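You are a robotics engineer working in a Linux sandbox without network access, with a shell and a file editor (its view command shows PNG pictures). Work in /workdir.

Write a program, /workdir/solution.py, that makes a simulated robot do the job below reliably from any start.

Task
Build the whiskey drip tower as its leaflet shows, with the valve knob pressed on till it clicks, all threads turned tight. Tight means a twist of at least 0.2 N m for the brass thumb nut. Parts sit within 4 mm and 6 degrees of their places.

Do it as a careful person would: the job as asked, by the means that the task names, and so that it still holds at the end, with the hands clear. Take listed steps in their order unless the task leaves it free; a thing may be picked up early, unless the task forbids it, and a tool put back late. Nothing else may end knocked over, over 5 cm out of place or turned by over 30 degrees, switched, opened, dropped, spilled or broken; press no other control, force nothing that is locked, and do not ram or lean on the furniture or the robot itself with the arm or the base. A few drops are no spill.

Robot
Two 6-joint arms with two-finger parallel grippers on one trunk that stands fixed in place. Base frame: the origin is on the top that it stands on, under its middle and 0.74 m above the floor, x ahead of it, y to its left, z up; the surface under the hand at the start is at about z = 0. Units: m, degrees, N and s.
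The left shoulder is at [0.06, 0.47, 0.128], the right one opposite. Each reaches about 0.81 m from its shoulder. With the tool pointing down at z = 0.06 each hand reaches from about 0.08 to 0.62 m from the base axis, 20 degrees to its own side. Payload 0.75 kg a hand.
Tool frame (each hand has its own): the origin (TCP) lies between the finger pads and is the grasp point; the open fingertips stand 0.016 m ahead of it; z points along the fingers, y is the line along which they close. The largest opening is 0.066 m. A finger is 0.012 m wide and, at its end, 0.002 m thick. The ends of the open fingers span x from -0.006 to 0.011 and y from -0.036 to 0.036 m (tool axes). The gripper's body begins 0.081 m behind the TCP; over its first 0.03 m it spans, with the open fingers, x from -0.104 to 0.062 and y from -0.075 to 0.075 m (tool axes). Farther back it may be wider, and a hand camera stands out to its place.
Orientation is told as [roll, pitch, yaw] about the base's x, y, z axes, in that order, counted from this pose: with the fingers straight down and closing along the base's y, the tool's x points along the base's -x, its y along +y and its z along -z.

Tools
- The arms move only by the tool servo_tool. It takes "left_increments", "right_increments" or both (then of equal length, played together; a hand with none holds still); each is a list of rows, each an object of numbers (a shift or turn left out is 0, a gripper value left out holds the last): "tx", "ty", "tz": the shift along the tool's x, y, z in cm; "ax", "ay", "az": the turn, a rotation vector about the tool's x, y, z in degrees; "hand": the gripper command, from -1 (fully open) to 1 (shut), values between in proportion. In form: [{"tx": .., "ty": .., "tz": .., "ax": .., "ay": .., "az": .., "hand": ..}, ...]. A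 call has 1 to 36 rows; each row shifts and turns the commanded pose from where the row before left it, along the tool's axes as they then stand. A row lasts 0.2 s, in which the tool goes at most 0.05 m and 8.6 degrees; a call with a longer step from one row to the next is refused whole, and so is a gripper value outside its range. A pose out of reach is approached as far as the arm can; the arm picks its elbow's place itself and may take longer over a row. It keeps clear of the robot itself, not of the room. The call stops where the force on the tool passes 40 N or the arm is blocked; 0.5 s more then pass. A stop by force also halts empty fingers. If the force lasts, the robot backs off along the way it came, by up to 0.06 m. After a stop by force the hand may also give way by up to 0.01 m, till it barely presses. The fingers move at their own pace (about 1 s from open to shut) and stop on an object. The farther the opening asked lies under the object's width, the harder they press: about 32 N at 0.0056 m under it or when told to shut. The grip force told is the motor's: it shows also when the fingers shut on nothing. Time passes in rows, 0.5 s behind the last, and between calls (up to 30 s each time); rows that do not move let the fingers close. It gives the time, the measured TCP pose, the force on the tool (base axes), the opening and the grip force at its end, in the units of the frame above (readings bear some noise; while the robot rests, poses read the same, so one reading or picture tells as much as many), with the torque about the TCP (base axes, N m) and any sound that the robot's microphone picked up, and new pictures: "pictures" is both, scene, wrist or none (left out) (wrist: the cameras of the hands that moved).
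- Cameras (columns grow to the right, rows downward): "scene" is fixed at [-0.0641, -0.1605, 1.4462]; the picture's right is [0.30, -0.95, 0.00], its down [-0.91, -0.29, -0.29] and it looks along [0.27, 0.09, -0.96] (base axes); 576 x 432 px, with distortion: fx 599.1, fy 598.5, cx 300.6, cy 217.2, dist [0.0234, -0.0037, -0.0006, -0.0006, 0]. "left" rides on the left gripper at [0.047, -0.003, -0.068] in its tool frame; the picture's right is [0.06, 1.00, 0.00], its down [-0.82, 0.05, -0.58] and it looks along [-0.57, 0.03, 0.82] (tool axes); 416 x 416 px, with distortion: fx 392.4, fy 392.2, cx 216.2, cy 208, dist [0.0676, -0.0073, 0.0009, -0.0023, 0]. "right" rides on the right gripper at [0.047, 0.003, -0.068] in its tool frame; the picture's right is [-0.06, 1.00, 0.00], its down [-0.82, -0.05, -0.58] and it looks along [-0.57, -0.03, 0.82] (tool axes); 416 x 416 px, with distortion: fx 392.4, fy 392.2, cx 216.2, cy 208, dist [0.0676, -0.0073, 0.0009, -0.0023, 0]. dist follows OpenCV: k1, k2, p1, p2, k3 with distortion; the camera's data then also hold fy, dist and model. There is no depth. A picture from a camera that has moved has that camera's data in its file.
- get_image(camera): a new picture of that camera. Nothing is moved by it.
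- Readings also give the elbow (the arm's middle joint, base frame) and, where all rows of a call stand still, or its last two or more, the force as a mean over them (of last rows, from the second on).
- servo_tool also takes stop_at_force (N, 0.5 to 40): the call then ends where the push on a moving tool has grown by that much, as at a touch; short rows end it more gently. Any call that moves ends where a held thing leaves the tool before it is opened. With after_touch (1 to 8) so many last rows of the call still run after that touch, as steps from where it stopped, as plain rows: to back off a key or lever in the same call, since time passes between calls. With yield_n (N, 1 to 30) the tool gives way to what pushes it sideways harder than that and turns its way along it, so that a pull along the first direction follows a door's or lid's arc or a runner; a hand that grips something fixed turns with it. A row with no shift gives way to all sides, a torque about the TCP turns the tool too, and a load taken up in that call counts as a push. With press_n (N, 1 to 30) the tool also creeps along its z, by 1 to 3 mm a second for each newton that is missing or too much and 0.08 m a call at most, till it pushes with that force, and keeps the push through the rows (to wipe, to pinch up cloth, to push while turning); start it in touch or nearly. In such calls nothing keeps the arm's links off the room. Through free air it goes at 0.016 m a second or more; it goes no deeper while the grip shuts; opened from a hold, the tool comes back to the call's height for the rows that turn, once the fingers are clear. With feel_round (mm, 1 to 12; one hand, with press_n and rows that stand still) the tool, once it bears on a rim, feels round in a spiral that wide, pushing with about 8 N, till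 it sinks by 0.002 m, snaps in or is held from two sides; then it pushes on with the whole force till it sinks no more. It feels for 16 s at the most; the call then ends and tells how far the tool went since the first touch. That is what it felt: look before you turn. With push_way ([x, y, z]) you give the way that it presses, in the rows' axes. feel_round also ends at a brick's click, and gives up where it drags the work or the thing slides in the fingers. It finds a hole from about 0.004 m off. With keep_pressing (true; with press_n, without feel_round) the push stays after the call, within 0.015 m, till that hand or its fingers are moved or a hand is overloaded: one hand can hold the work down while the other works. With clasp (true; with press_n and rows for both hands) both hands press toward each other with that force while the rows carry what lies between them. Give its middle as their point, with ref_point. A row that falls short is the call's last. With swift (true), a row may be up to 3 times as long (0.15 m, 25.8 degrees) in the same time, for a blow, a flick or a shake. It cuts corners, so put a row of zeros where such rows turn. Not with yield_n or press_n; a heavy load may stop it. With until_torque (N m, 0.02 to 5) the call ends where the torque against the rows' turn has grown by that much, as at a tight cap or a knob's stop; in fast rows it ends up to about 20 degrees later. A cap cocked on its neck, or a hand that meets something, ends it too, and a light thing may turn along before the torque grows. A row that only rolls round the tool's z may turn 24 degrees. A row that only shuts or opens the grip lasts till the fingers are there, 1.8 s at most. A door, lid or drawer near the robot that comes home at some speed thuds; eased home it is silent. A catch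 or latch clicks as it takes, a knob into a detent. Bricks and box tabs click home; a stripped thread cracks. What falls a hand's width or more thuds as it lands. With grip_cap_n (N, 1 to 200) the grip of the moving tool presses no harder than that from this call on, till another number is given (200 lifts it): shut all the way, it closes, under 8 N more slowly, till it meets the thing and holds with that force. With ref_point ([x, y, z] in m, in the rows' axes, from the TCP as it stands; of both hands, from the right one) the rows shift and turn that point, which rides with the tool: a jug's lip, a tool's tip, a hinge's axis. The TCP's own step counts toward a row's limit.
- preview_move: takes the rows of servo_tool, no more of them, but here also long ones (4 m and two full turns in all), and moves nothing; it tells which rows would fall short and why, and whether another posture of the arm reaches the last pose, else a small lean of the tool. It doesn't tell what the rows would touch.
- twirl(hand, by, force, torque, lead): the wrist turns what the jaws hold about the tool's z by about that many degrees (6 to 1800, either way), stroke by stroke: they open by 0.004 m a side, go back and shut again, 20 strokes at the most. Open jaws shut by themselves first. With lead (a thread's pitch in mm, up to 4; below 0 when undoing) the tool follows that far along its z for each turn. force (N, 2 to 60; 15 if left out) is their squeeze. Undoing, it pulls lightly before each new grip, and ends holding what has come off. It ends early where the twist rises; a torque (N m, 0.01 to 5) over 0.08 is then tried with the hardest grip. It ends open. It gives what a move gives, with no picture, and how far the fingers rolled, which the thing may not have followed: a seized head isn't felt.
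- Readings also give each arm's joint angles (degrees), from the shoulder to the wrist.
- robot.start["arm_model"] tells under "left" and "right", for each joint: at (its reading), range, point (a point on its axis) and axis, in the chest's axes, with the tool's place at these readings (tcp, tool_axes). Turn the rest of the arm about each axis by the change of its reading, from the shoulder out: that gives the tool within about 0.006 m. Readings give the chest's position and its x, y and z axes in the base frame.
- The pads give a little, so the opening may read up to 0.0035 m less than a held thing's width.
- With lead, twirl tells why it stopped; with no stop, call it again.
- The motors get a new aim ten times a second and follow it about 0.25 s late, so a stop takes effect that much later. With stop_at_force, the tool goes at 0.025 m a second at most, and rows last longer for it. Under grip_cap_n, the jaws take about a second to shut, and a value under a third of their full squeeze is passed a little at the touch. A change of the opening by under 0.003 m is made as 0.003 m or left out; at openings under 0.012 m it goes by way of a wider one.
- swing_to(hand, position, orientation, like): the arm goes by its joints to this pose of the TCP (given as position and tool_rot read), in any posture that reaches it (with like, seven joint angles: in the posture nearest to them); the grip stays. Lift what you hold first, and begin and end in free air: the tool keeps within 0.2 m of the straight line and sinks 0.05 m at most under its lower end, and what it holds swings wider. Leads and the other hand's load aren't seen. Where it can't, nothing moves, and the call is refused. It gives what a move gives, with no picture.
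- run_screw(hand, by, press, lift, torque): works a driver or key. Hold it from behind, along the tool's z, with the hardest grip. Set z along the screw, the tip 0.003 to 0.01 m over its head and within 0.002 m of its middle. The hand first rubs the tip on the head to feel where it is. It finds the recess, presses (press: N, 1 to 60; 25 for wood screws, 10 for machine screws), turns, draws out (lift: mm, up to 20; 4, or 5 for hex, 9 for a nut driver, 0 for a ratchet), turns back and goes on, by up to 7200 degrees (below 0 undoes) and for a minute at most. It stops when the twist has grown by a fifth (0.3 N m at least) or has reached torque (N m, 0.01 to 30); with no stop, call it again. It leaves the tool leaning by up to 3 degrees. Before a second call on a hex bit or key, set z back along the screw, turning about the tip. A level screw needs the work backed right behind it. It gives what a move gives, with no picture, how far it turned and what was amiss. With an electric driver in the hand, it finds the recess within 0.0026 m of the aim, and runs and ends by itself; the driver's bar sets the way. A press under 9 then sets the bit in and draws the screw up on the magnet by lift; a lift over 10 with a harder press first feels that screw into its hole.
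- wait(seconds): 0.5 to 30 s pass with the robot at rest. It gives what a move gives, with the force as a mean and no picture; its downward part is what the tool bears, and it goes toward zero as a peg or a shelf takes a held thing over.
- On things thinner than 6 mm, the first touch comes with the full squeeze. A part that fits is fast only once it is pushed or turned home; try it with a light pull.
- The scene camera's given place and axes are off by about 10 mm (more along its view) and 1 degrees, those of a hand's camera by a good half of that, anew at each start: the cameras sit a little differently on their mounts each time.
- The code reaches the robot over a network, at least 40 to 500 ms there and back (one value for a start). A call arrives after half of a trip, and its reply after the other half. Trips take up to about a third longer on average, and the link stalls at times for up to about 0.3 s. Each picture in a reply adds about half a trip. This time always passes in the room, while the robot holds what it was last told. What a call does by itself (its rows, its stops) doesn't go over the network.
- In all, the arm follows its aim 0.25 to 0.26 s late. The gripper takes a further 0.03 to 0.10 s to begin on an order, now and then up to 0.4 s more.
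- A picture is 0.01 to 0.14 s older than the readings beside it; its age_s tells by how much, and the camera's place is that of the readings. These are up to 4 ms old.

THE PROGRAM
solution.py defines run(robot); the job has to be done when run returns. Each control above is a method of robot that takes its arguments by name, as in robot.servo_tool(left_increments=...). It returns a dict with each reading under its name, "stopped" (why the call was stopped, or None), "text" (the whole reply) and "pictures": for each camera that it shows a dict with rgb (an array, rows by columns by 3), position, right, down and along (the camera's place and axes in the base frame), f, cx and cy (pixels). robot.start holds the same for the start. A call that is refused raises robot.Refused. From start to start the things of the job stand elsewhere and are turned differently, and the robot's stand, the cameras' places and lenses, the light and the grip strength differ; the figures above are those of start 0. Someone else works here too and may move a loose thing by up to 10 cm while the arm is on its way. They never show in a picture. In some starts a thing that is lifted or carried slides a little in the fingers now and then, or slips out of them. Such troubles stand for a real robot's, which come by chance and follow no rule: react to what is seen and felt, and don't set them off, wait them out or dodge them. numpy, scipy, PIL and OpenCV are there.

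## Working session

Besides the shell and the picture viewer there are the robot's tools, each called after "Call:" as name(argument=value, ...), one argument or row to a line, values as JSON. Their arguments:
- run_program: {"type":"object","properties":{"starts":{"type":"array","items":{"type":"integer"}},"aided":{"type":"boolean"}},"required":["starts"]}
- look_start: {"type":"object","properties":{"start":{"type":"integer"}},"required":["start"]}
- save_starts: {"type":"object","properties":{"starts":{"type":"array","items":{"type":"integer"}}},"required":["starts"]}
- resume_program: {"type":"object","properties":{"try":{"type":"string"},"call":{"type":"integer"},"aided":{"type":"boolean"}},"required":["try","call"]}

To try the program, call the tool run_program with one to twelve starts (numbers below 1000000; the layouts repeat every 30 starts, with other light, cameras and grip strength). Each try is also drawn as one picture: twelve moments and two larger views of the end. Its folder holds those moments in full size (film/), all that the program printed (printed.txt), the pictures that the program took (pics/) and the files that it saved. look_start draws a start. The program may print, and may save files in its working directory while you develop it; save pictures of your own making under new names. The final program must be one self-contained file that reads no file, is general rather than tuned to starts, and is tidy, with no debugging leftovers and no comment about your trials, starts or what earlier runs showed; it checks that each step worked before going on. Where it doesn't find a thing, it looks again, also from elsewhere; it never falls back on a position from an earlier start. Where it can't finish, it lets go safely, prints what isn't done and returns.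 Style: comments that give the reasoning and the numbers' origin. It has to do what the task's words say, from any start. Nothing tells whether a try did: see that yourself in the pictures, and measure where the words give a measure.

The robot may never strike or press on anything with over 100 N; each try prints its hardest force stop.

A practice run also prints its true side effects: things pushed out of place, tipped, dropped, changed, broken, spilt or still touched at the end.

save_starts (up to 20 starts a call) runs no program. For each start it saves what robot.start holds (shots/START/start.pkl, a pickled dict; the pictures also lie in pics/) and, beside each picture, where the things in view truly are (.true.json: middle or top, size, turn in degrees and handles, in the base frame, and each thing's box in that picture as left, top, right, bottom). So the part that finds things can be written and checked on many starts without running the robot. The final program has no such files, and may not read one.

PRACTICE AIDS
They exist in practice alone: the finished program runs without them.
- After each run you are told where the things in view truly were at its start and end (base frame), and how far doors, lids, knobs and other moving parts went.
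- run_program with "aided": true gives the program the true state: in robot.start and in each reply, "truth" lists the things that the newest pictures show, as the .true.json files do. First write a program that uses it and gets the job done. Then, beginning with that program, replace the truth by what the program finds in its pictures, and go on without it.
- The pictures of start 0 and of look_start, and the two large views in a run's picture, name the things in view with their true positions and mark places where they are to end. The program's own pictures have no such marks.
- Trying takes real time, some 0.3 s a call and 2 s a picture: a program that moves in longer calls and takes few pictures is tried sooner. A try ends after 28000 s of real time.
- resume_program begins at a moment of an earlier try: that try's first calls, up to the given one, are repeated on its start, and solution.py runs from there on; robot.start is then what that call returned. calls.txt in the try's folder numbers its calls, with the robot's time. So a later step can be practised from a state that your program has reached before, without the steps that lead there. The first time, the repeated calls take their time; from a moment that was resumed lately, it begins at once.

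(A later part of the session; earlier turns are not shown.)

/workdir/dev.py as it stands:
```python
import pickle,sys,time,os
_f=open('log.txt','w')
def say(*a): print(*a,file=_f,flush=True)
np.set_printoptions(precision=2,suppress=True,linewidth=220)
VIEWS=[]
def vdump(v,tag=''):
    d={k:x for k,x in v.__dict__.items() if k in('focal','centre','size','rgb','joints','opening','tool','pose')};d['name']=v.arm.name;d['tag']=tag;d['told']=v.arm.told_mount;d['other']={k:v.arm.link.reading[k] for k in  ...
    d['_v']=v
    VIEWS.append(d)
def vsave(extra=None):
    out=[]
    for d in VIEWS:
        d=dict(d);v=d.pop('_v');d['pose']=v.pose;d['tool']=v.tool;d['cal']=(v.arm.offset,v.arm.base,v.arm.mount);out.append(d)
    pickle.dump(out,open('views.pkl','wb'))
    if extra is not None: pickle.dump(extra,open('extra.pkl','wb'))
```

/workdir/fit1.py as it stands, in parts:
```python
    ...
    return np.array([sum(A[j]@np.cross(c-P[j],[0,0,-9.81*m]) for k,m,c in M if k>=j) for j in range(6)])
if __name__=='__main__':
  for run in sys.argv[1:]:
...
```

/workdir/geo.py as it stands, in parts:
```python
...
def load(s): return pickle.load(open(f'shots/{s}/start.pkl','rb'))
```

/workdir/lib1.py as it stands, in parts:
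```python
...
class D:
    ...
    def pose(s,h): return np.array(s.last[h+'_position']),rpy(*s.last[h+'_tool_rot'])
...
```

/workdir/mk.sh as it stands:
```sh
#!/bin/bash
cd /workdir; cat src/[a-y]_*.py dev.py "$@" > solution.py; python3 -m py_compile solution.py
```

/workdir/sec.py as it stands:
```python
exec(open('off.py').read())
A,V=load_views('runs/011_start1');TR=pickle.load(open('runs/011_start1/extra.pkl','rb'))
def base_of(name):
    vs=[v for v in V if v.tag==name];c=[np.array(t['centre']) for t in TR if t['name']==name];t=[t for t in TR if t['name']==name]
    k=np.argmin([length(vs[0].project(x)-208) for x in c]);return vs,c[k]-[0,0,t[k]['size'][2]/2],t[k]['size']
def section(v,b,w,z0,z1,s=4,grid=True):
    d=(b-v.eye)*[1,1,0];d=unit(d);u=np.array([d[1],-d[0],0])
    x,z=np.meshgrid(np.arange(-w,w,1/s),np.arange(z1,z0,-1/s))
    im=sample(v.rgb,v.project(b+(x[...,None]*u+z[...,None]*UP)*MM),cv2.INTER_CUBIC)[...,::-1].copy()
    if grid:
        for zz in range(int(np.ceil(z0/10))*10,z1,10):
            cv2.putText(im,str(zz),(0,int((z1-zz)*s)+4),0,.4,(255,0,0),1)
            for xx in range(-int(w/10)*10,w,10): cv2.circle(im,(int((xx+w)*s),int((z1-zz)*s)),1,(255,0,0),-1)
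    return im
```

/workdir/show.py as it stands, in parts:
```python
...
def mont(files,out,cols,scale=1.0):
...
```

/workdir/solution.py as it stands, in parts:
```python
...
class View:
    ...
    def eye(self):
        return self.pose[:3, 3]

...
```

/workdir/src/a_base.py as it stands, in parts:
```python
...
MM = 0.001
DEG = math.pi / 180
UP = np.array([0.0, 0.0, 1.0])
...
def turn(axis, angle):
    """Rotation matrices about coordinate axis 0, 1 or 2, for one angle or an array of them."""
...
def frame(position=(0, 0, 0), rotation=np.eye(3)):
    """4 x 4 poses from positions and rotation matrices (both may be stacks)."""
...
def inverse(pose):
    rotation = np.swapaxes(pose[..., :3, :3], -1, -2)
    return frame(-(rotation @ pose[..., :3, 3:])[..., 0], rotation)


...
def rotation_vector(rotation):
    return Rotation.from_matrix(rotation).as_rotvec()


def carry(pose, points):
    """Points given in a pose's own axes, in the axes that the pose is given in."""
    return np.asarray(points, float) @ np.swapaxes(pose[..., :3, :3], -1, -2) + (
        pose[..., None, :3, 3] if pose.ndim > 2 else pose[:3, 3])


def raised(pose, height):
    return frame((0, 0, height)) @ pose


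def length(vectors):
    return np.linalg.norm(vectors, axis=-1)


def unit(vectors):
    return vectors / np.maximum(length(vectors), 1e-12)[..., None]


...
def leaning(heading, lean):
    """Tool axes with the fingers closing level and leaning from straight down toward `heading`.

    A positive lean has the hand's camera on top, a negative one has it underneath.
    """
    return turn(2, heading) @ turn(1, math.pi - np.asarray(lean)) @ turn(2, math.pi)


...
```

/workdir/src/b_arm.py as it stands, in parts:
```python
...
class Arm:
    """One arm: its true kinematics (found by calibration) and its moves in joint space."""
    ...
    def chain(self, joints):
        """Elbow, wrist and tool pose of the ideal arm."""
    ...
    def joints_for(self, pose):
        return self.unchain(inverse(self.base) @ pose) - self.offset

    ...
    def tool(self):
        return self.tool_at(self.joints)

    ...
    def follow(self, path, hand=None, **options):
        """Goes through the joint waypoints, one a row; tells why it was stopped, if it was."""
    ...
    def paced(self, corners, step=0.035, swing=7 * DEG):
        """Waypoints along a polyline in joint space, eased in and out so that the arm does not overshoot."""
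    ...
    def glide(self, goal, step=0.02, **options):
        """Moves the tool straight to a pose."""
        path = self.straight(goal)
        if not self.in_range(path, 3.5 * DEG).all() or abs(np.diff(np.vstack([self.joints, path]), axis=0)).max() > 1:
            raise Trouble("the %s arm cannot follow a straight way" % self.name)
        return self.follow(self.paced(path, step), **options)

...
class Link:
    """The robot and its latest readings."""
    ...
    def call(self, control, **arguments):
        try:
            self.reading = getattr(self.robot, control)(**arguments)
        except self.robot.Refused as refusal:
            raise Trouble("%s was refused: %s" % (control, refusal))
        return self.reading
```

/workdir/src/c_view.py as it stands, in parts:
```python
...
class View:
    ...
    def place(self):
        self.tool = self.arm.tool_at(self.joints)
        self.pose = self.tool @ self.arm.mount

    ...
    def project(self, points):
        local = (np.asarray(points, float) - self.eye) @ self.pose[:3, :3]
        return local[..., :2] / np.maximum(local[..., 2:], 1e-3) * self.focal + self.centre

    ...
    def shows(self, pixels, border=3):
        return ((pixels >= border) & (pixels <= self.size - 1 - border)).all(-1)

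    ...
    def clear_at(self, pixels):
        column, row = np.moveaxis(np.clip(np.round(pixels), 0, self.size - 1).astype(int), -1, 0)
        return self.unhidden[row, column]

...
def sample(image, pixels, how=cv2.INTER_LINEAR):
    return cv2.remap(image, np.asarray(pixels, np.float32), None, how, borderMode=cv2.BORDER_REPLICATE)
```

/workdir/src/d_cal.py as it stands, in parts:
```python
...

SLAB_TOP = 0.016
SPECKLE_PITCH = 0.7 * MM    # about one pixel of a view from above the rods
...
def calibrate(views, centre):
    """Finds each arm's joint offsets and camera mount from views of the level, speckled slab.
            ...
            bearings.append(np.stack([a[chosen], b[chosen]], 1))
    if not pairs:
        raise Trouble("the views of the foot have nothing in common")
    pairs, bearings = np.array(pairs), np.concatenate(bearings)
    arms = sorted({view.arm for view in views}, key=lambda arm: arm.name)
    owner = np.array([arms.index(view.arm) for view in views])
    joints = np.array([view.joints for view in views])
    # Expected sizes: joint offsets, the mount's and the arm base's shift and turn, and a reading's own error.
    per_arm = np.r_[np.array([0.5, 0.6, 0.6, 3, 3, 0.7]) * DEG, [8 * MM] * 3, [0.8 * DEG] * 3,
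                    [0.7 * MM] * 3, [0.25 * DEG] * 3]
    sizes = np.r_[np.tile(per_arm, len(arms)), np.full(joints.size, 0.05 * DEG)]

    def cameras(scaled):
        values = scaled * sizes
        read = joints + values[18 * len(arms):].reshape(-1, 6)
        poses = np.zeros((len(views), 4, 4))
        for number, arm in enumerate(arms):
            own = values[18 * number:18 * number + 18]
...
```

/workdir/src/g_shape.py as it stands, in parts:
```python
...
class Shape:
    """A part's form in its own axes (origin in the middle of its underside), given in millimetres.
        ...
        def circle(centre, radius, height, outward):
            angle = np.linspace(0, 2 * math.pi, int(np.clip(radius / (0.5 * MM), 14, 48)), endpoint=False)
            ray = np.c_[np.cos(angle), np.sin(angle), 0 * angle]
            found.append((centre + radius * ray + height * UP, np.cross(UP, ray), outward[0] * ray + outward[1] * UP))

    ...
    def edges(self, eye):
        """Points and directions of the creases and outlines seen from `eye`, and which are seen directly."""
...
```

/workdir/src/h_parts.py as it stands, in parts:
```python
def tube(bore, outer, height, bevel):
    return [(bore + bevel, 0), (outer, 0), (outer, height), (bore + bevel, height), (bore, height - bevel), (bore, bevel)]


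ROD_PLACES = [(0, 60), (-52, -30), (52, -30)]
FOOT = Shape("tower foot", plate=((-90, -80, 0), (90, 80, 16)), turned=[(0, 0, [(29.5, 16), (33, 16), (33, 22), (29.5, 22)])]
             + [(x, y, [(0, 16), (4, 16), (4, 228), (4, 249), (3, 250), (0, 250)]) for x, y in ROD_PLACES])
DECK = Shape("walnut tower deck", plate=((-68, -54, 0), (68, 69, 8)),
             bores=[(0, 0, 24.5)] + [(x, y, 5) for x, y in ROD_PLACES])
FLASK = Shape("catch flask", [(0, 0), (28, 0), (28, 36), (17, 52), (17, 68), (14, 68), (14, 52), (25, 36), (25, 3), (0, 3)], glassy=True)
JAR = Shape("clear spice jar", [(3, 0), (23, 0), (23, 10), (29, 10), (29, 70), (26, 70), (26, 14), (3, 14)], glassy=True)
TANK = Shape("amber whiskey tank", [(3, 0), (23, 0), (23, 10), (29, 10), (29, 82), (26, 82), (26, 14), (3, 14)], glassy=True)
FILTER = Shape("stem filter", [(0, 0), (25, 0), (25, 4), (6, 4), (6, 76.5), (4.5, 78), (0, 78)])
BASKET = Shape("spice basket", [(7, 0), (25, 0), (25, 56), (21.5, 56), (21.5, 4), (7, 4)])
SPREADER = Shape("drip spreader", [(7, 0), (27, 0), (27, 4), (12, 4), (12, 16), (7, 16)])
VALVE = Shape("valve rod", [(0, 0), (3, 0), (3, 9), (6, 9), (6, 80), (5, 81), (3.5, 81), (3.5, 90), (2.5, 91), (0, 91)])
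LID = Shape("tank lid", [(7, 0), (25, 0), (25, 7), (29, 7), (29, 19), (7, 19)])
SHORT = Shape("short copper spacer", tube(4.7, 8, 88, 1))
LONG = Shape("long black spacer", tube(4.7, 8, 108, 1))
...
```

```bash
cd /workdir && cat > t3.py <<'E'
exec(open('sec.py').read())
M=[]
for n,sh in enumerate((JAR,TANK,FILTER,BASKET,SPREADER,LID,VALVE,SHORT,LONG)):
    vs,b,sz=base_of(sh.name);P0=frame(b)
    P,sc=fit(sh,P0,vs,np.array([.01]*3+[.002,.002,0]),blur=(10,6,3,1.5,.8))
    for v in vs:
        Pv,s1=fit(sh,P,[v],np.array([.004]*3+[0,0,0]),blur=(8,5,3,1.5,.8))
        top=np.array([0,0,sh.height*(1 if sh.glassy else .5)])
        M.append((v,n,b+top,carry(inverse(v.pose),carry(Pv,top))))
src=open('src/d_cal.py').read()
cal=[v for v in V if v.tag=='cal']
for bp in ('[0.7 * MM] * 3, [0.25 * DEG] * 3','[6*MM,6*MM,.7*MM], [0.25 * DEG] * 3','[6*MM,6*MM,6*MM], [0.25 * DEG] * 3','[6*MM,6*MM,.7*MM], [0.02 * DEG] * 3','[6*MM,6*MM,6*MM], [0.02 * DEG] * 3'):
    exec(src.replace('[0.7 * MM] * 3, [0.25 * DEG] * 3',bp))
    used,left=calibrate(cal,np.array([.36,-.059,.016]));print(bp,left*1000)
    for h,a in A.items(): print(' ',h,a.offset/DEG,(inverse(a.told_mount)@a.mount)[:3,3]*1000,(carry(a.base,a.shoulder)-a.shoulder)*1000,rotation_vector(a.base[:3,:3])/DEG)
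    for v in V: v.place()
    out=[];sp=[]
    for n in range(9):
        m=[x for x in M if x[1]==n];Am=np.zeros((3,3));bb=np.zeros(3);L=[]
        for v,_,w,c in m:
            d=unit(v.pose[:3,:3]@c);Q=np.eye(3)-np.outer(d,d);Am+=Q;bb+=Q@v.eye;L.append((Q,v.eye))
        p=np.linalg.solve(Am,bb);out.append((p-w)*1000);sp.append(np.sqrt(np.mean([length(Q@(p-e))**2 for Q,e in L]))*1000)
    print('  ',*np.round(out,1),'\n   ray spread',np.array(sp))
E
python3 t3.py; python3 - <<'E'
import pickle,json
for s in (0,1,9):
    d=pickle.load(open(f'/workdir/shots/{s}/start.pkl','rb'));print(d['chest position'],json.dumps(d['arm_model']['right'])[:260])
E
```

```text
[0.7 * MM] * 3, [0.25 * DEG] * 3 0.09607916687992546
  left [ 0.19 -0.35  0.25  1.46 -1.32  0.14] [-4.03 -1.87 15.79] [-0.12  1.68 -1.69] [-0.08  0.25 -0.05]
  right [-1.49  0.12  0.09  3.13  2.47  1.88] [ 4.56 -1.71 -9.58] [ 0.12 -1.68 -2.49] [ 0.23 -0.24 -0.23]
   [-5.5 -2.7 -1.7] [-3.6 -0.2 -2.4] [-8.7 -1.5 -2.2] [-7.2 -1.9 -2.3] [-7.6 -4.6 -2.2] [-7.3 -3.  -2.7] [-7.  -3.6 -3. ] [-1.1 -1.2 -1.5] [-0.8 -2.  -1.3] 
   ray spread [1.22 0.49 0.25 0.13 0.5  0.16 0.45 0.3  0.35]
[6*MM,6*MM,.7*MM], [0.25 * DEG] * 3 0.09876571065824818
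  left [-0.22 -0.3   0.19  1.45 -1.33  0.13] [-4.05 -1.84 15.62] [-4.58  2.05 -1.28] [-0.07  0.25  0.05]
  right [-0.98  0.17  0.04  3.13  2.48  1.9 ] [  4.66  -1.57 -10.08] [ 4.58 -2.05 -2.24] [ 0.2  -0.25 -0.19]
   [-2.8  0.1 -1.5] [-3.2  0.3 -2.3] [-3.5  0.  -1.8] [-3.7 -0.4 -2. ] [-3.3 -0.6 -1.9] [-3.7 -0.4 -2.4] [-3.7 -0.4 -2.9] [-2.2  0.3 -1.4] [-2.1  0.1 -1.3] 
   ray spread [1.23 0.49 0.28 0.15 0.46 0.19 0.42 0.3  0.3 ]
[6*MM,6*MM,6*MM], [0.25 * DEG] * 3 0.10048857300375136
  left [-0.21 -0.32  0.2   1.46 -1.32  0.14] [-4.06 -1.81 15.65] [-4.59  1.92 -1.7 ] [-0.07  0.25  0.05]
  right [-0.96  0.09  0.08  3.13  2.47  1.92] [ 4.69 -1.65 -9.93] [ 4.59 -1.92 -2.4 ] [ 0.16 -0.24 -0.18]
   [-3.   0.3 -1.6] [-3.4  0.3 -2.5] [-3.7  0.2 -1.9] [-3.9 -0.3 -2.2] [-3.4 -0.4 -1.8] [-3.8 -0.3 -2.5] [-3.9 -0.2 -2.9] [-2.3  0.3 -1.6] [-2.2 -0.  -1.5] 
   ray spread [1.24 0.49 0.27 0.11 0.47 0.21 0.45 0.28 0.31]
[6*MM,6*MM,.7*MM], [0.02 * DEG] * 3 0.09862972253326524
  left [-0.28 -0.34  0.28  1.6  -1.33  0.17] [-3.96 -1.98 16.  ] [-4.32  2.24 -1.44] [-0.01  0.02  0.  ]
  right [-1.05 -0.01 -0.01  3.04  2.51  1.91] [ 4.62 -1.52 -9.58] [ 4.32 -2.24 -1.86] [ 0.01 -0.03 -0.  ]
   [-3.3  0.4 -1.9] [-4.2  0.4 -2.3] [-3.5 -0.4 -1.3] [-3.9 -0.4 -2.1] [-3.4 -0.6 -1.9] [-3.8 -0.4 -2.7] [-4.  -0.2 -3. ] [-2.6  0.9 -1.5] [-2.5  0.2 -0.8] 
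   ray spread [1.13 0.53 0.31 0.38 0.39 0.39 0.41 0.75 0.63]
[6*MM,6*MM,6*MM], [0.02 * DEG] * 3 0.10066678230021345
  left [-0.27 -0.32  0.26  1.6  -1.31  0.18] [-4.04 -2.02 15.98] [-4.3   2.07 -1.75] [-0.01  0.02  0.  ]
  right [-1.06 -0.08  0.03  3.05  2.51  1.89] [ 4.56 -1.38 -9.45] [ 4.3  -2.07 -2.41] [ 0.01 -0.02 -0.  ]
   [-3.5  0.5 -2.1] [-4.3  0.3 -2.4] [-3.8 -0.2 -1.7] [-4.1 -0.3 -2.4] [-3.6 -0.4 -2.1] [-4.1 -0.3 -2.9] [-4.2 -0.1 -3.2] [-2.6  0.8 -1.8] [-2.5  0.  -1.1] 
   ray spread [1.13 0.49 0.28 0.29 0.4  0.32 0.41 0.72 0.6 ]
[-0.0, 0.0001, 0.1281] {"at": [49.87, 3.7, 0.0, 77.42, -0.06, 99.78, 49.68], "range": [[-175.0, 175.0], [-104.0, 70.0], [0.0, 0.0], [2.0, 178.0], [-175.0, 175.0], [-105.0, 126.0], [-175.0, 175.0]], "point": [[0.06, -0.47, -0.048], [0.06, -0.47, 0.0], [0.06, -0.47, 0.0], [0.1108, -0.
[0.0001, 0.0002, 0.128] {"at": [36.46, -11.17, 0.0, 90.3, -0.05, 101.65, 36.34], "range": [[-175.0, 175.0], [-104.0, 70.0], [0.0, 0.0], [2.0, 178.0], [-175.0, 175.0], [-105.0, 126.0], [-175.0, 175.0]], "point": [[0.06, -0.47, -0.048], [0.06, -0.47, 0.0], [0.06, -0.47, 0.0], [0.0602, 
[0.0, -0.0002, 0.128] {"at": [33.52, 1.83, 0.0, 82.57, -0.04, 96.42, 33.36], "range": [[-175.0, 175.0], [-104.0, 70.0], [0.0, 0.0], [2.0, 178.0], [-175.0, 175.0], [-105.0, 126.0], [-175.0, 175.0]], "point": [[0.06, -0.47, -0.048], [0.06, -0.47, 0.0], [0.06, -0.47, 0.0], [0.1176, -0
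```

```bash
cd /workdir && sed -i 's/^SLAB_TOP = 0.016/SLAB_TOP = 0.018/; s/\[0.7 \* MM\] \* 3, \[0.25 \* DEG\] \* 3/6 * MM, 6 * MM, 2 * MM, [0.25 * DEG] * 3/' src/d_cal.py && cat >> sec.py <<'E'
if not __import__('os').path.exists('cal1.pkl'):
    calibrate([v for v in V if v.tag=='cal'],np.array([.36,-.059,.018]));pickle.dump({h:(a.offset,a.base,a.mount) for h,a in A.items()},open('cal1.pkl','wb'))
for h,x in pickle.load(open('cal1.pkl','rb')).items(): A[h].offset,A[h].base,A[h].mount=x;A[h].base=frame((.0033,0,0))@A[h].base
for v in V: v.place()
E
python3 - <<'E'
exec(open('sec.py').read())
ims=[]
for n in ('clear spice jar','amber whiskey tank'):
    vs,b,sz=base_of(n);ims.append(section(vs[0],b,38,-8,90,6))
for n,k in (('clear spice jar','tank lid'),('amber whiskey tank','tower foot')):
    vs,b,sz=base_of(n);v=[v for v in V if v.tag==k][0 if k=='tank lid' else 3];ims.append(section(v,b,38,-8,90,6))
vs,b,sz=base_of('catch flask');ims.append(section(vs[0],b,38,-8,90,6))
v=[v for v in V if v.tag=='drip spreader'][1];print(b);ims.append(section(vs[3],b,38,-8,90,6))
v=[v for v in V if v.tag=='tank lid'][1];ims.append(section(v,b,38,-8,90,6))
v=[v for v in V if v.tag=='tank lid'][0];ims.append(section(v,base_of('tank lid')[1],38,-8,90,6))
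mont(ims,'v/a.png',4)
E
```

```text
[ 0.2  -0.18  0.01]
```

View /workdir/v/a.png

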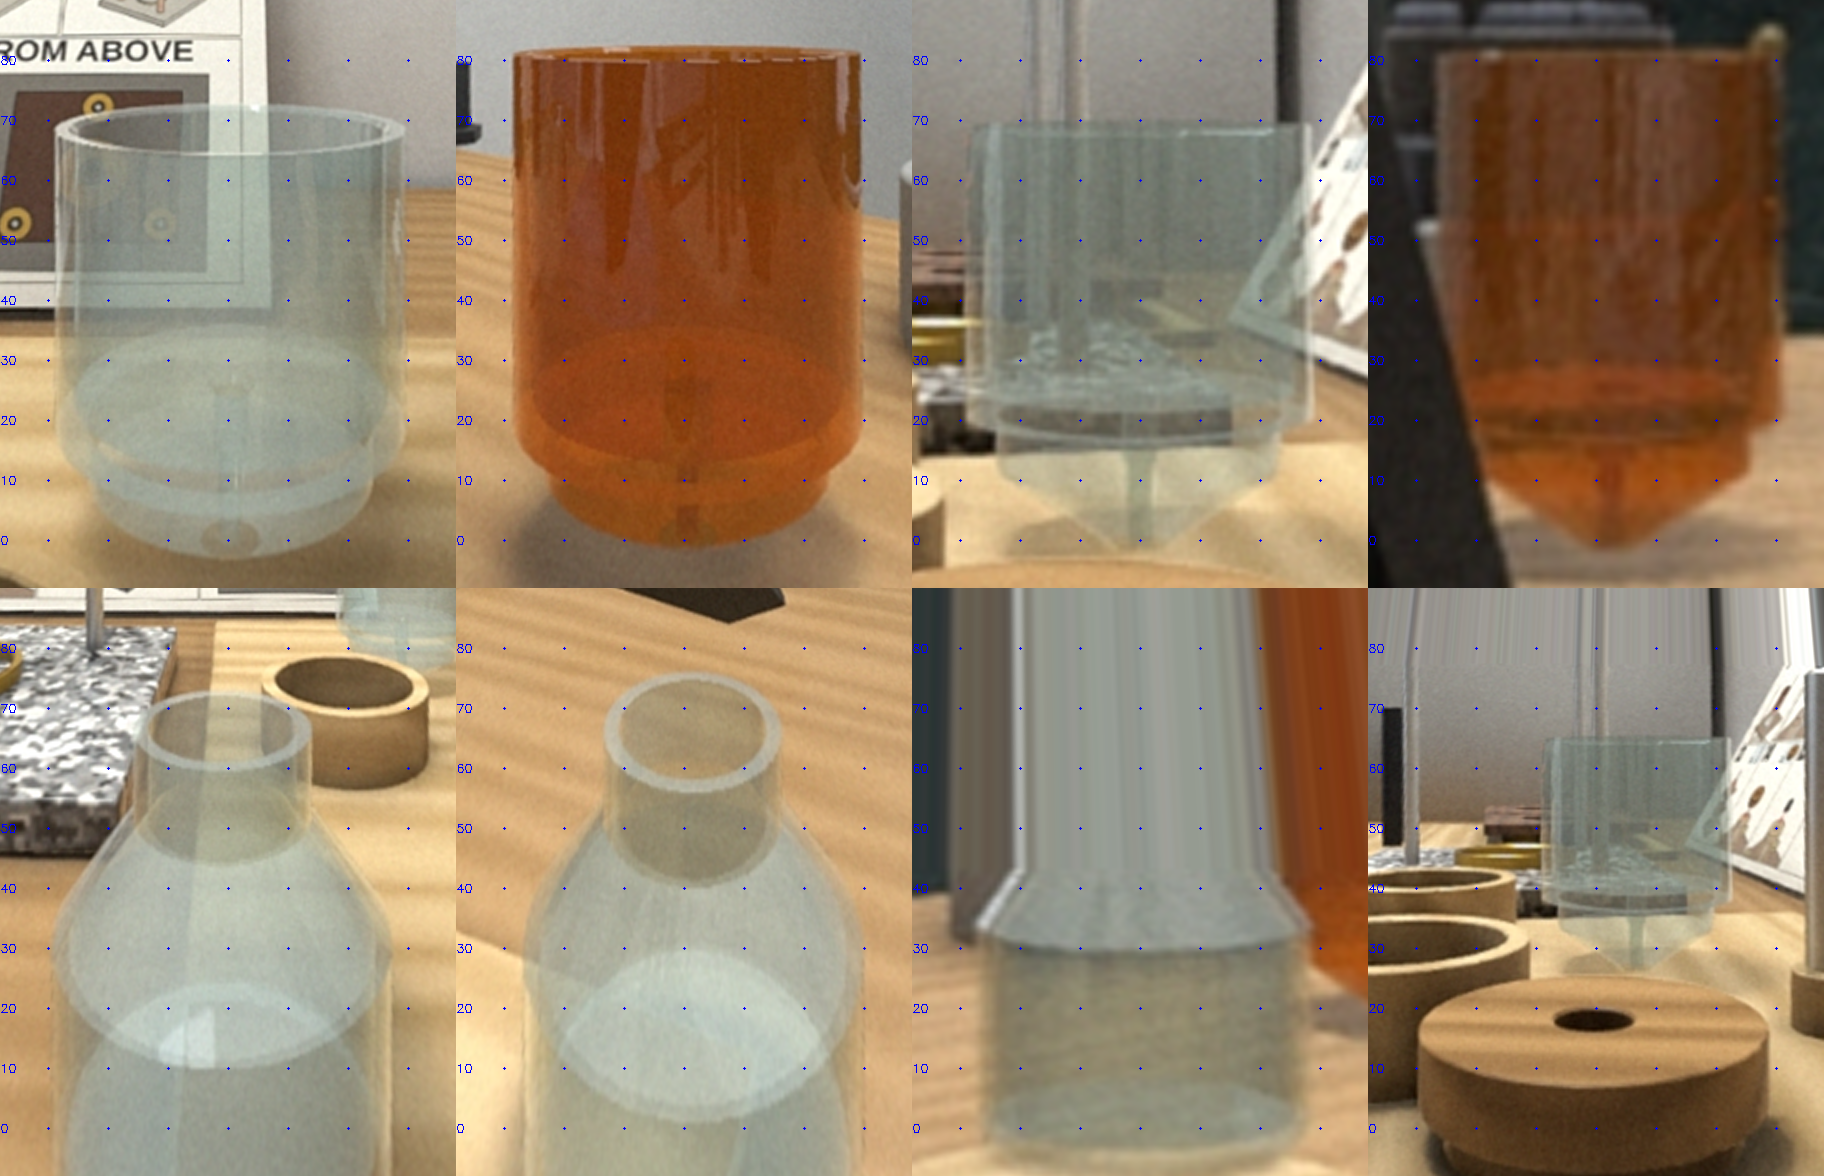

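```bash
cd /workdir && python3 - <<'E'
p='/workdir/src/h_parts.py';s=open(p).read()
import re
s=s.replace("[(0, 0), (28, 0), (28, 36), (17, 52), (17, 68), (14, 68), (14, 52), (25, 36), (25, 3), (0, 3)]","[(0, 0), (28, 0), (28, 32), (14.5, 55), (14.5, 68), (12, 68), (12, 54), (25.5, 32), (25.5, 3), (0, 3)]")
s=s.replace("[(3, 0), (23, 0), (23, 10), (29, 10), (29, 70), (26, 70), (26, 14), (3, 14)]","[(2, 0), (5, 0), (23.5, 13), (23.5, 21), (29, 21), (29, 70), (26, 70), (26, 25), (2, 25)]")
s=s.replace("[(3, 0), (23, 0), (23, 10), (29, 10), (29, 82), (26, 82), (26, 14), (3, 14)]","[(2, 0), (5, 0), (23.5, 13), (23.5, 21), (29, 21), (29, 82), (26, 82), (26, 25), (3, 25)]")
s=s.replace("(90, 80, 16)","(90, 80, 18)").replace("[(29.5, 16), (33, 16), (33, 22), (29.5, 22)]","[(29.5, 18), (33, 18), (33, 24), (29.5, 24)]").replace("[(0, 16), (4, 16), (4, 228)","[(0, 18), (4, 18), (4, 228)")
open(p,'w').write(s)
E
cat > t4.py <<'E'
exec(open('sec.py').read())
def refine(sh,vs,Ps,rng=2.):
    out=[]
    for c,loop in sh.turned:
      for r,z in loop:
        if r==0: continue
        ang=np.linspace(0,2*np.pi,90,endpoint=False);ray=np.c_[np.cos(ang),np.sin(ang),0*ang]
        g=np.arange(-rng,rng+.01,.1)*MM;E=np.zeros((len(g),len(g)));n=0
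        for v,P in zip(vs,Ps):
            eye=carry(inverse(P),v.eye);p=c+r*ray+z*UP
            pe,_,_=sh.edges(eye);vis=length(p[:,None]-pe).min(1)<max(.07*r,0)+1e-9
            on=abs(np.hypot(*(pe-c)[:,:2].T)-r)+abs(pe[:,2]-z)<1e-6
            if not on.any(): continue
            vis=(length(p[:,None]-pe[on]).min(1)<.12*r)&v.clear_at(v.project(carry(P,p)))
            if vis.sum()<4: continue
            q=c+(r+g[:,None,None,None])*ray[vis]+(z+g[None,:,None,None])*UP
            uv=v.project(carry(P,q));u0=v.project(carry(P,p[vis]));t=unit(v.project(carry(P,p[vis]+MM*np.cross(UP,ray[vis])))-u0);nn=t[:,::-1]*(1,-1)
            uv=uv.reshape(len(g)**2,-1,2)
            E+=np.sqrt(length(sample(v.soft,uv+.5*nn)-sample(v.soft,uv-.5*nn))).sum(1).reshape(E.shape);n+=vis.sum()
        if n<10: out.append('(%.1f,%.1f:-)'%(r*1000,z*1000));continue
        i,j=np.unravel_index(E.argmax(),E.shape);out.append('(%.1f,%.1f|%.2f)'%((r+g[i])*1000,(z+g[j])*1000,(E.max()/n)**2))
    print(sh.name,*out)
if __name__=='__main__':
  for sh in (FLASK,JAR,TANK,FILTER,BASKET,SPREADER,LID,VALVE,SHORT,LONG):
    vs,b,sz=base_of(sh.name);P,sc=fit(sh,frame(b),vs,np.array([.01]*3+[.002,.002,0]),blur=(10,6,3,1.5,.8))
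    Ps=[fit(sh,P,[v],np.array([.0007]*3+[0,0,0]))[0] for v in vs];print((P[:3,3]-b)*1000,'%.2f'%sc,end=' ');refine(sh,vs,Ps)
  # foot and deck from above
  ims=[]
  for z in (.018,.024,.25):
    acc=0;w=0
    for v in V:
        if v.tag in('cal','survey') or (z>.1 and v.tag=='tower foot'):
            if v.eye[2]<z+.05: continue
            x,y=np.meshgrid(np.arange(-100,100,1/3),np.arange(100,-100,-1/3));uv=v.project(carry(frame((.36,-.059,z),turn(2,89*DEG)),np.stack([x,y,0*x],-1)*MM));m=v.clear_at(uv)[...,None]
            acc=acc+m*sample(v.rgb,uv,cv2.INTER_CUBIC)[...,::-1].astype(float);w=w+m
    ims.append((acc/(w+1e-6)).astype(np.uint8))
  vs,b,sz=base_of('walnut tower deck');print(b)
  for v in vs[2:5]:
    ims.append(sample(v.rgb,v.project(carry(frame(b+[0,0,.008],turn(2,-90*DEG)),np.stack([x,y,0*x],-1)*MM)),cv2.INTER_CUBIC)[...,::-1].copy())
  for im in ims:
    for xx in range(0,601,30):
        for yy in range(0,601,30): cv2.circle(im,(xx,yy),2 if xx==300 or yy==300 else 1,(0,0,255),-1)
  mont(ims,'v/a.png',3)
E
python3 t4.py
```

```text
[-0.3   0.82 -0.65] 0.39 catch flask (26.0,0.9|0.05) (28.0,34.0|0.04) (14.7,54.1|0.04) (14.8,68.0|0.12) (12.2,68.0|0.10) (12.2,53.1|0.04) (25.3,33.8|0.04) (27.5,3.3|0.06)
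[-0.38  0.1  -0.2 ] 0.41 clear spice jar (2.3,2.0|0.03) (5.1,0.2|0.04) (23.6,12.9|0.04) (23.7,21.9|0.03) (28.8,22.0|0.06) (28.8,69.8|0.15) (28.0,70.3|0.08) (25.8,26.0|0.06) (2.8,25.0|0.05)
[ 0.15  0.85 -0.52] 0.45 amber whiskey tank (1.0,-2.0|0.05) (4.6,0.2|0.06) (23.8,13.1|0.05) (25.5,23.0|0.04) (28.9,21.9|0.07) (28.8,81.9|0.20) (26.5,81.9|0.12) (25.8,26.0|0.08) (4.3,25.2|0.05)
[-0.63  0.32 -0.35] 0.67 stem filter (24.0,2.0|0.27) (24.5,3.6|0.32) (5.9,6.0|0.12) (5.9,76.4|0.21) (4.6,78.0|0.21)
[-0.75 -0.27 -1.13] 0.64 spice basket (7.6,2.0|0.64) (24.9,0.8|0.21) (24.5,56.0|0.19) (21.3,55.9|0.60) (21.5,4.3|0.24) (7.5,4.6|0.66)
[-0.18 -0.39  0.01] 0.72 drip spreader (6.5,2.0|0.50) (26.5,2.0|0.18) (26.8,4.0|0.45) (11.9,4.3|0.10) (11.9,16.1|0.17) (6.5,15.7|0.61)
[-0.53  0.18 -0.87] 0.58 tank lid (6.9,1.6|0.22) (25.0,0.5|0.09) (25.0,7.0:-) (29.0,7.3|0.12) (28.7,18.9|0.21) (6.6,18.7|0.54)
[-0.62 -0.14 -1.07] 0.64 valve rod (1.4,2.0|0.06) (3.0,9.0:-) (8.0,10.2|0.09) (5.9,79.9|0.17) (4.9,81.1|0.17) (1.9,79.4|0.20) (2.7,90.9|0.20) (2.7,90.9|0.21)
[ 0.84  0.47 -0.7 ] 0.65 short copper spacer (5.7,0.0:-) (8.0,1.6|0.25) (7.7,87.8|0.22) (5.2,87.9|0.58) (4.4,87.0|0.76) (5.5,2.7|0.27)
[ 1.1   0.13 -0.89] 0.66 long black spacer (5.7,0.0:-) (8.0,1.6|0.48) (7.9,107.8|0.44) (5.2,108.0|0.49) (4.4,107.2|0.45) (2.7,1.3|0.50)
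[0.41 0.32 0.02]
```

View /workdir/v/a.png

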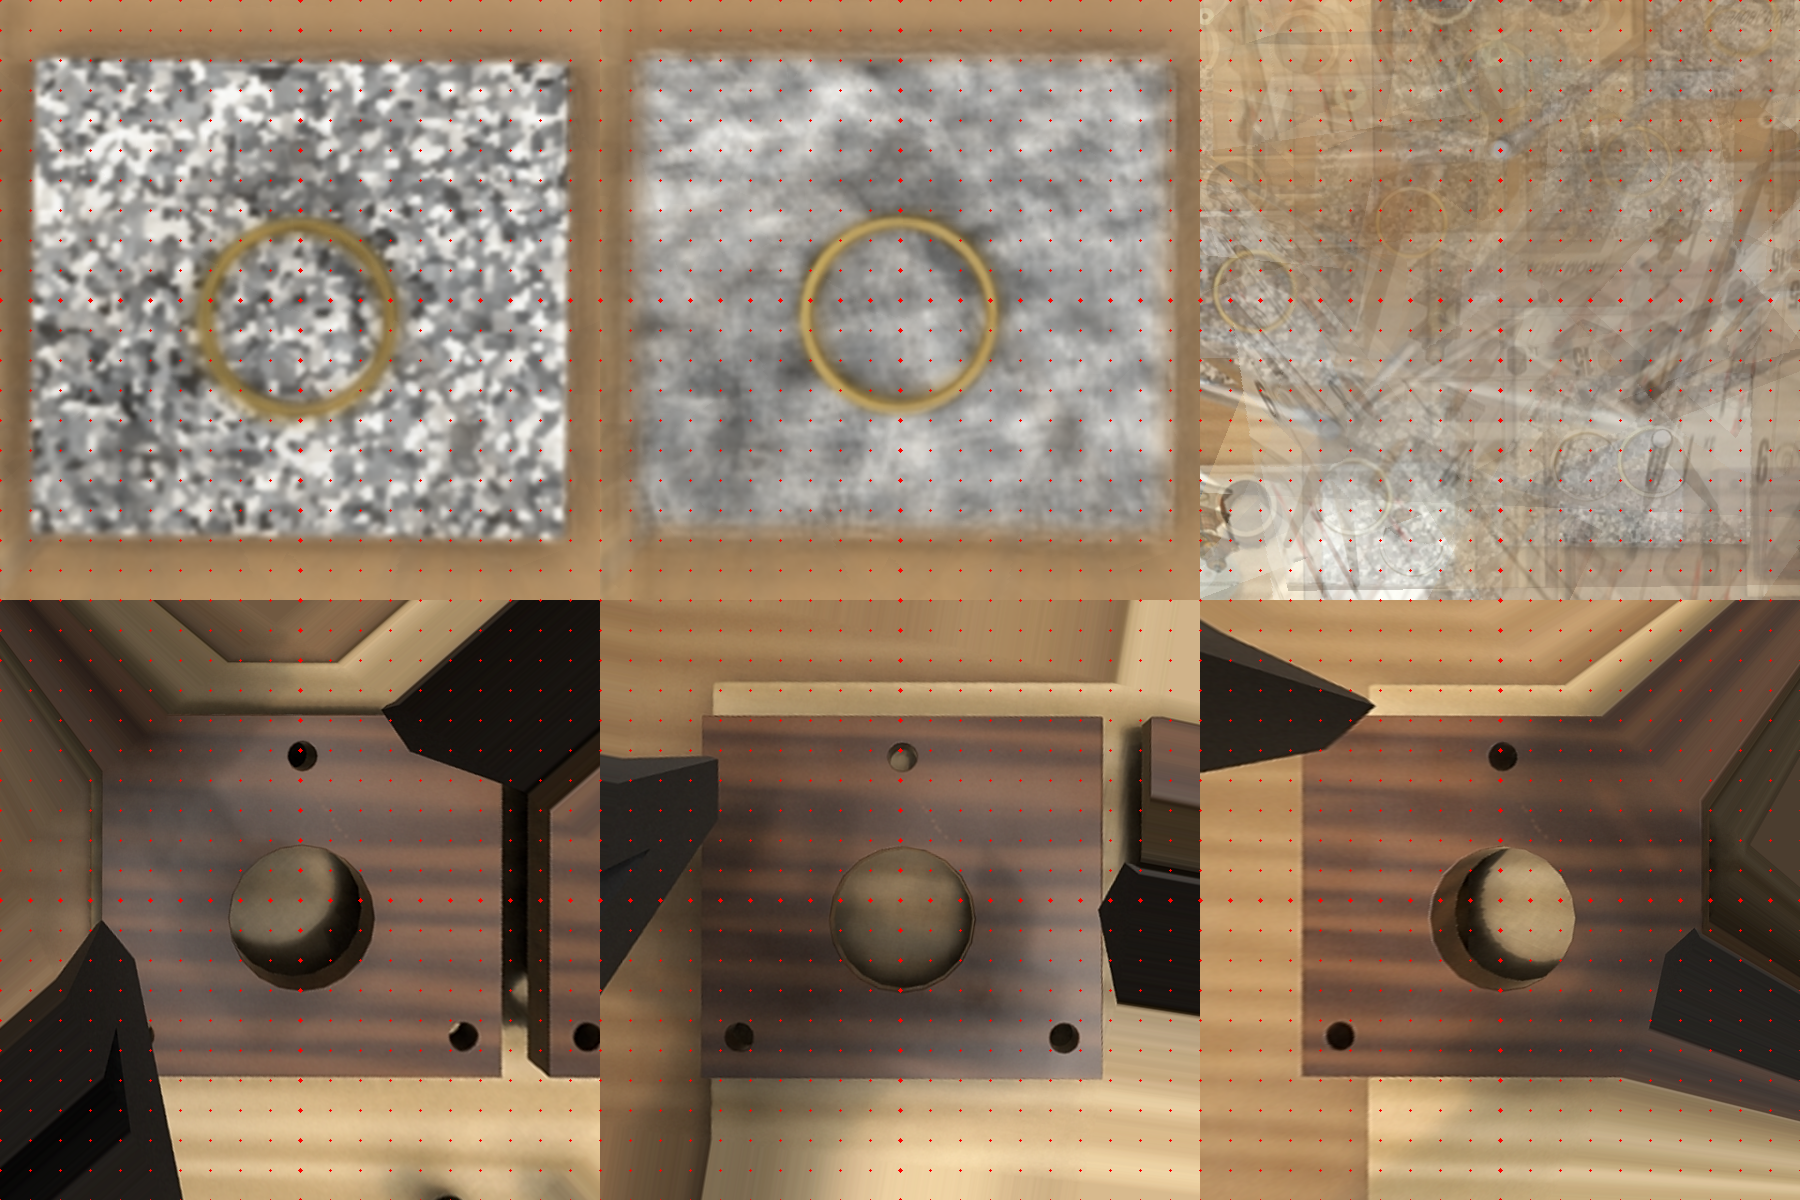

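```bash
cd /workdir && cat > t5.py <<'E'
exec(open('sec.py').read())
c=np.array([.36,-.059,.018])
for tags in (('cal',),('cal','survey'),('cal','survey','tower foot'),('survey',)):
    vs=[v for v in V if v.tag in tags and v.shows(v.project(c),-40)]
    t=time.time();used,left=calibrate(vs,c);print(tags,len(vs),len(used),left*1000,time.time()-t)
    for h,a in A.items(): print(' ',h,a.offset/DEG,(inverse(a.told_mount)@a.mount)[:3,3]*1000,rotation_vector((inverse(a.told_mount)@a.mount)[:3,:3])/DEG,(carry(a.base,a.shoulder)-a.shoulder)*1000,rotation_vector(a.base[:3,:3])/DEG)
    if len(tags)==3: pickle.dump({h:(a.offset,a.base,a.mount) for h,a in A.items()},open('cal1.pkl','wb'))
E
python3 t5.py
```

```text
('cal',) 14 14 0.10103364668350226 4.86232590675354
  left [-0.21 -0.34  0.21  1.47 -1.32  0.13] [-4.03 -1.84 15.66] [ 0.35 -0.21 -0.33] [-4.57  1.87  0.39] [-0.06  0.26  0.05]
  right [-0.97  0.08  0.08  3.13  2.49  1.91] [  4.65  -1.39 -10.03] [-0.08 -1.17  1.49] [ 4.57 -1.87 -0.56] [ 0.17 -0.22 -0.19]
('cal', 'survey') 29 29 0.09163713628423942 20.264658212661743
  left [-0.24 -0.39  0.24  1.48 -1.32  0.13] [-4.04 -1.78 13.62] [ 0.37 -0.21 -0.32] [-4.44  1.69  0.22] [-0.06  0.27  0.06]
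  right [-1.01  0.16  0.07  3.13  2.49  1.88] [  4.72  -1.59 -12.2 ] [-0.13 -1.18  1.46] [ 4.44 -1.69 -0.58] [ 0.24 -0.23 -0.19]
('cal', 'survey', 'tower foot') 35 35 0.09177931712516657 28.34761905670166
  left [-0.22 -0.39  0.25  1.49 -1.33  0.13] [-4.06 -1.74 13.74] [ 0.37 -0.21 -0.32] [-4.45  1.79  0.11] [-0.07  0.26  0.05]
  right [-0.98  0.13  0.07  3.12  2.53  1.9 ] [  4.72  -1.56 -12.35] [-0.1  -1.14  1.51] [ 4.44 -1.79 -0.73] [ 0.21 -0.22 -0.19]
('survey',) 15 15 0.08220568152059182 4.3859944343566895
  left [-0.25 -0.41  0.23  1.5  -1.28  0.14] [-4.54 -0.56 12.84] [ 0.46 -0.17 -0.31] [-4.34  1.19 -0.39] [-0.03  0.26  0.06]
  right [-1.   -0.01  0.33  3.27  2.28  1.79] [  5.01  -1.09 -12.74] [-0.13 -1.07  1.48] [ 4.34 -1.19  0.25] [ 0.09 -0.13 -0.19]
```

```bash
cd /workdir && grep joint runs/008_start9/log.txt; grep err runs/008_start9/log.txt | head -12; sed -n 1,6p runs/011_start1/calls.txt | cut -c1-250
```

```text
joint 0 [-0.13 -0.13 -0.11 -0.18  0.05  0.22  0.4   0.43  0.47  0.05  0.11  0.17  0.02  0.03  0.01 -0.16 -0.31 -0.46 -0.1  -0.18  0.01 -0.11]
joint 1 [ 0.    0.01 -0.21 -0.1  -0.1   0.18  0.44  0.71  0.95  0.84  0.96  0.86  1.11  1.03  0.8   0.55  0.29  0.06 -0.11 -0.04 -0.12 -0.15]
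joint 2 [-0.24 -0.55 -0.78 -0.44 -0.48 -0.24 -0.02 -0.06  0.18  0.11  0.14  0.39  0.15  0.29  0.27 -0.02 -0.28 -0.53 -0.71 -0.86 -0.9  -0.74]
joint 3 [-0.15 -0.3  -0.45 -0.13 -0.28 -0.13  0.02 -0.07  0.08 -0.01  0.14  0.06  0.11  0.12  0.27  0.12 -0.03 -0.18 -0.33 -0.48 -0.07 -0.22]
joint 4 [-0.02 -0.17 -0.16  0.15  0.    0.15  0.3   0.45  0.15  0.26  0.41  0.42  0.06  0.21  0.36  0.21  0.06 -0.09 -0.15 -0.21 -0.36 -0.33]
joint 5 [-0.15 -0.02 -0.17 -0.32 -0.06  0.06  0.29  0.16  0.11  0.36  0.28  0.17  0.22  0.37 -0.   -0.15 -0.3  -0.09 -0.24 -0.34 -0.06 -0.21]
left err [-0.  -0.4  1.8] -> [-0.9  0.8 -0.8] None
right err [0.2 2.5 0.4] -> [-0.2 -1.9  0.7] None
left err [-3.5  1.  -1.9] -> [-1.3  1.3  2.3] None
right err [0.3 1.7 1.9] -> [ 0.6 -0.5  1.5] None
right err [-1.2 -0.5 -1.2] -> [-0.4  1.   0. ] None
right err [1.3 2.6 0.4] -> [ 0.   1.6 -7.9] None
left err [ 1.23 -0.37 -4.13] -> [ 1.83 -3.27 -0.73] None
left err [-2.7  1.4  0.6] -> [-3.1  2.8  0.6] None
right err [0.7 0.1 1.4] -> [ 1.5 -0.8  1.9] None
right err [-2.7 -1.3 -0.2] -> [-4.4 -2.7  1.2] None
1 2.1 s servo_tool
2 3.2 s servo_tool
3 6.8 s servo_tool
4 8.6 s servo_tool
5 15.1 s servo_tool
6 15.4 s get_image
```

```bash
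cd /workdir && python3 - <<'E'
p='/workdir/src/h_parts.py';s=open(p).read()
i=s.index('ROD_PLACES')
s=s[:i]+'''ROD_PLACES = [(0, 55), (-55, -40), (55, -40)]
FOOT = Shape("tower foot", plate=((-90, -75, 0), (90, 85, 18)),
             turned=[(0, 0, [(29.5, 18), (33, 18), (33, 24), (29.5, 24)])]
             + [(x, y, [(0, 18), (4, 18), (4, 249), (3, 250), (0, 250)]) for x, y in ROD_PLACES])
DECK = Shape("walnut tower deck", plate=((-68, -54, 0), (68, 69, 8)),
             bores=[(0, 0, 24.6)] + [(x, y, 5) for x, y in ROD_PLACES])
FLASK = Shape("catch flask", [(0, 0), (28, 0), (28, 34), (14.8, 54), (14.8, 68), (12.2, 68), (12.2, 53.5),
                              (25.4, 33.5), (25.4, 3), (0, 3)], glassy=True)
JAR = Shape("clear spice jar", [(2, 0), (5, 0), (23.7, 13), (23.7, 22), (29, 22), (29, 70), (26, 70), (26, 26),
                                (2.8, 26)], glassy=True)
TANK = Shape("amber whiskey tank", [(2, 0), (5, 0), (23.7, 13), (23.7, 22), (29, 22), (29, 82), (26.3, 82), (26, 26),
                                    (4, 26)], glassy=True)
FILTER = Shape("stem filter", [(0, 0), (24.7, 0), (24.7, 4), (6, 4), (6, 76.5), (4.6, 78), (0, 78)])
BASKET = Shape("spice basket", [(7, 0), (24.7, 0), (24.7, 56), (21.4, 56), (21.4, 4), (7, 4)])
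SPREADER = Shape("drip spreader", [(6.5, 0), (27, 0), (27, 4), (12, 4), (12, 16), (6.5, 16)])
VALVE = Shape("valve rod", [(0, 0), (3, 0), (3, 9), (6, 9), (6, 80), (5, 81), (3.5, 81), (3.5, 90), (2.7, 91), (0, 91)])
LID = Shape("tank lid", [(6.6, 0), (25.3, 0), (25.3, 7), (29, 7), (29, 19), (6.6, 19)])
SHORT = Shape("short copper spacer", tube(4.5, 8, 88, 0.8))
LONG = Shape("long black spacer", tube(4.5, 8, 108, 0.8))
NUT = Shape("brass thumb nut", [(4, 0), (13, 0), (13, 15), (4, 15)])
KNOB = Shape("black valve knob", [(4, 0), (10, 0), (10, 14), (8, 16), (0, 16), (0, 10), (4, 10)])
'''
open(p,'w').write(s)
p='/workdir/src/d_cal.py';s=open(p).read()
s=s.replace("[0.5, 0.6, 0.6, 3, 3, 0.7]","[0.8, 0.6, 0.6, 3, 3, 3]").replace("[0.8 * DEG] * 3","[0.6 * DEG] * 3")
open(p,'w').write(s)
E
cat >> dev.py <<'E'
def run(robot):
    try: run1(robot)
    except Exception:
        import traceback;say(traceback.format_exc())
    vsave()
E
cat > e6.py <<'E'
def run1(robot):
    link=Link(robot);A={h:Arm(link,h) for h in('left','right')};rng=np.random.default_rng(0)
    for a in A.values():
        a.glide(frame(a.tool[:3,3]*[1,1,0]+[0,0,.31],leaning(math.pi,-15*DEG)))
    l,r=A['left'],A['right']
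    l.follow(l.paced([l.joints_for(frame([.32,.38,.33],leaning(math.pi,0)))]))
    a=r
    def raw(Q,**k):
        poses=a.chain(np.array(Q))[2];steps=inverse(poses[:-1])@poses[1:]
        values=np.c_[steps[:,:3,3]*100,rotation_vector(steps[:,:3,:3])/DEG]
        return link.call('servo_tool',right_increments=[dict(zip(("tx","ty","tz","ax","ay","az"),map(float,row))) for row in values],**k)
    for P,hd,ln in (([.4,-.05,.33],50,60),([.33,-.15,.31],100,45)):
        T=frame(P,leaning(hd*DEG,ln*DEG));q=a.joints_for(T);say('q',q/DEG)
        a.follow(a.paced([q]));cmd=q.copy()
        d=q-a.joints_for(raised(T,.03));say('natural',d/DEG)
        Jm=np.array([(a.chain(q+1e-5*e)[2][:3,3]-a.chain(q)[2][:3,3])/1e-5 for e in np.eye(6)]).T*1000
        for mode,dmin,n in (('ramp',1.2,6),('ramp',2.0,3),('ramp',2,1),('dither',1,0),('dither',1.6,0)):
            dd=np.where(d>=0,1,-1)*np.maximum(abs(d),dmin*DEG);R=[]
            for k in range(7):
                g=q+rng.normal(size=6)*.2*DEG
                if mode=='ramp': Q=[cmd,g-dd*.6,g-dd,g-dd]+[g-dd*(1-(i+1)/n) for i in range(n)]+[g]
                else:
                    amp=np.array([.3,.7,.6,.35,.35,.3])*DEG*dmin*np.where(d>=0,1,-1);Q=[cmd]+[g+amp*f for f in (-1.5,1.4,-1.2,1.05,-.9,.75,-.6,.45,-.3,0)]
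                raw(Q);cmd=g;R.append(a.joints-g)
            R=np.array(R);say(mode,dmin,n,'mean',R.mean(0)/DEG,'std',R.std(0)/DEG,'mm',(R@Jm.T).std(0))
E
./mk.sh e6.py
```

```text
(no output)
```

Call:
run_program(
  starts=[0],
)

```text
start 0: the program ran to its end; ended at 198 s after 76 calls; force stops 0; side effects: none; picture: runs/012_start0/film.png
truly, at the start (base frame, m): tower foot middle [0.407, 0.013, 0.125], turned -86.0 degrees; catch flask middle [0.223, -0.374, 0.039], turned 129.0 degrees; short copper spacer middle [0.275, 0.175, 0.052], turned -90.0 degrees; long black spacer middle [0.325, 0.2, 0.062], turned -90.0 degrees; short copper spacer middle [0.275, 0.225, 0.052], turned -90.0 degrees; long black spacer middle [0.325, 0.25, 0.062], turned -90.0 degrees; short copper spacer middle [0.275, 0.275, 0.052], turned -90.0 degrees; long black spacer middle [0.325, 0.3, 0.062], turned -90.0 degrees; walnut tower deck middle [0.458, 0.366, 0.024], turned -90.0 degrees; walnut tower deck middle [0.458, 0.214, 0.024], turned -90.0 degrees; clear spice jar middle [0.164, -0.242, 0.035], turned 119.0 degrees; stem filter middle [0.201, -0.002, 0.039], turned -81.0 degrees; spice basket middle [0.302, -0.145, 0.036], turned 157.0 degrees; drip spreader middle [0.638, -0.372, 0.008], turned -95.0 degrees; amber whiskey tank middle [0.179, -0.106, 0.041], turned -107.0 degrees; valve rod middle [0.49, -0.27, 0.057], turned -90.0 degrees
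truly, at the end (base frame, m): tower foot middle [0.407, 0.013, 0.125], turned -86.0 degrees; catch flask middle [0.223, -0.374, 0.039], turned 129.0 degrees; short copper spacer middle [0.275, 0.175, 0.052], turned -90.0 degrees; long black spacer middle [0.325, 0.2, 0.062], turned -90.0 degrees; short copper spacer middle [0.275, 0.225, 0.052], turned -90.0 degrees; long black spacer middle [0.325, 0.25, 0.062], turned -90.0 degrees; short copper spacer middle [0.275, 0.275, 0.052], turned -90.0 degrees; long black spacer middle [0.325, 0.3, 0.062], turned -90.0 degrees; walnut tower deck middle [0.458, 0.366, 0.024], turned -90.0 degrees; walnut tower deck middle [0.458, 0.214, 0.024], turned -90.0 degrees; clear spice jar middle [0.164, -0.242, 0.035], turned 119.0 degrees; stem filter middle [0.201, -0.002, 0.039], turned -81.0 degrees; spice basket middle [0.302, -0.145, 0.036], turned 157.0 degrees; drip spreader middle [0.638, -0.372, 0.008], turned -95.0 degrees; amber whiskey tank middle [0.179, -0.106, 0.041], turned -107.0 degrees; valve rod middle [0.49, -0.27, 0.057], turned -90.0 degrees
```

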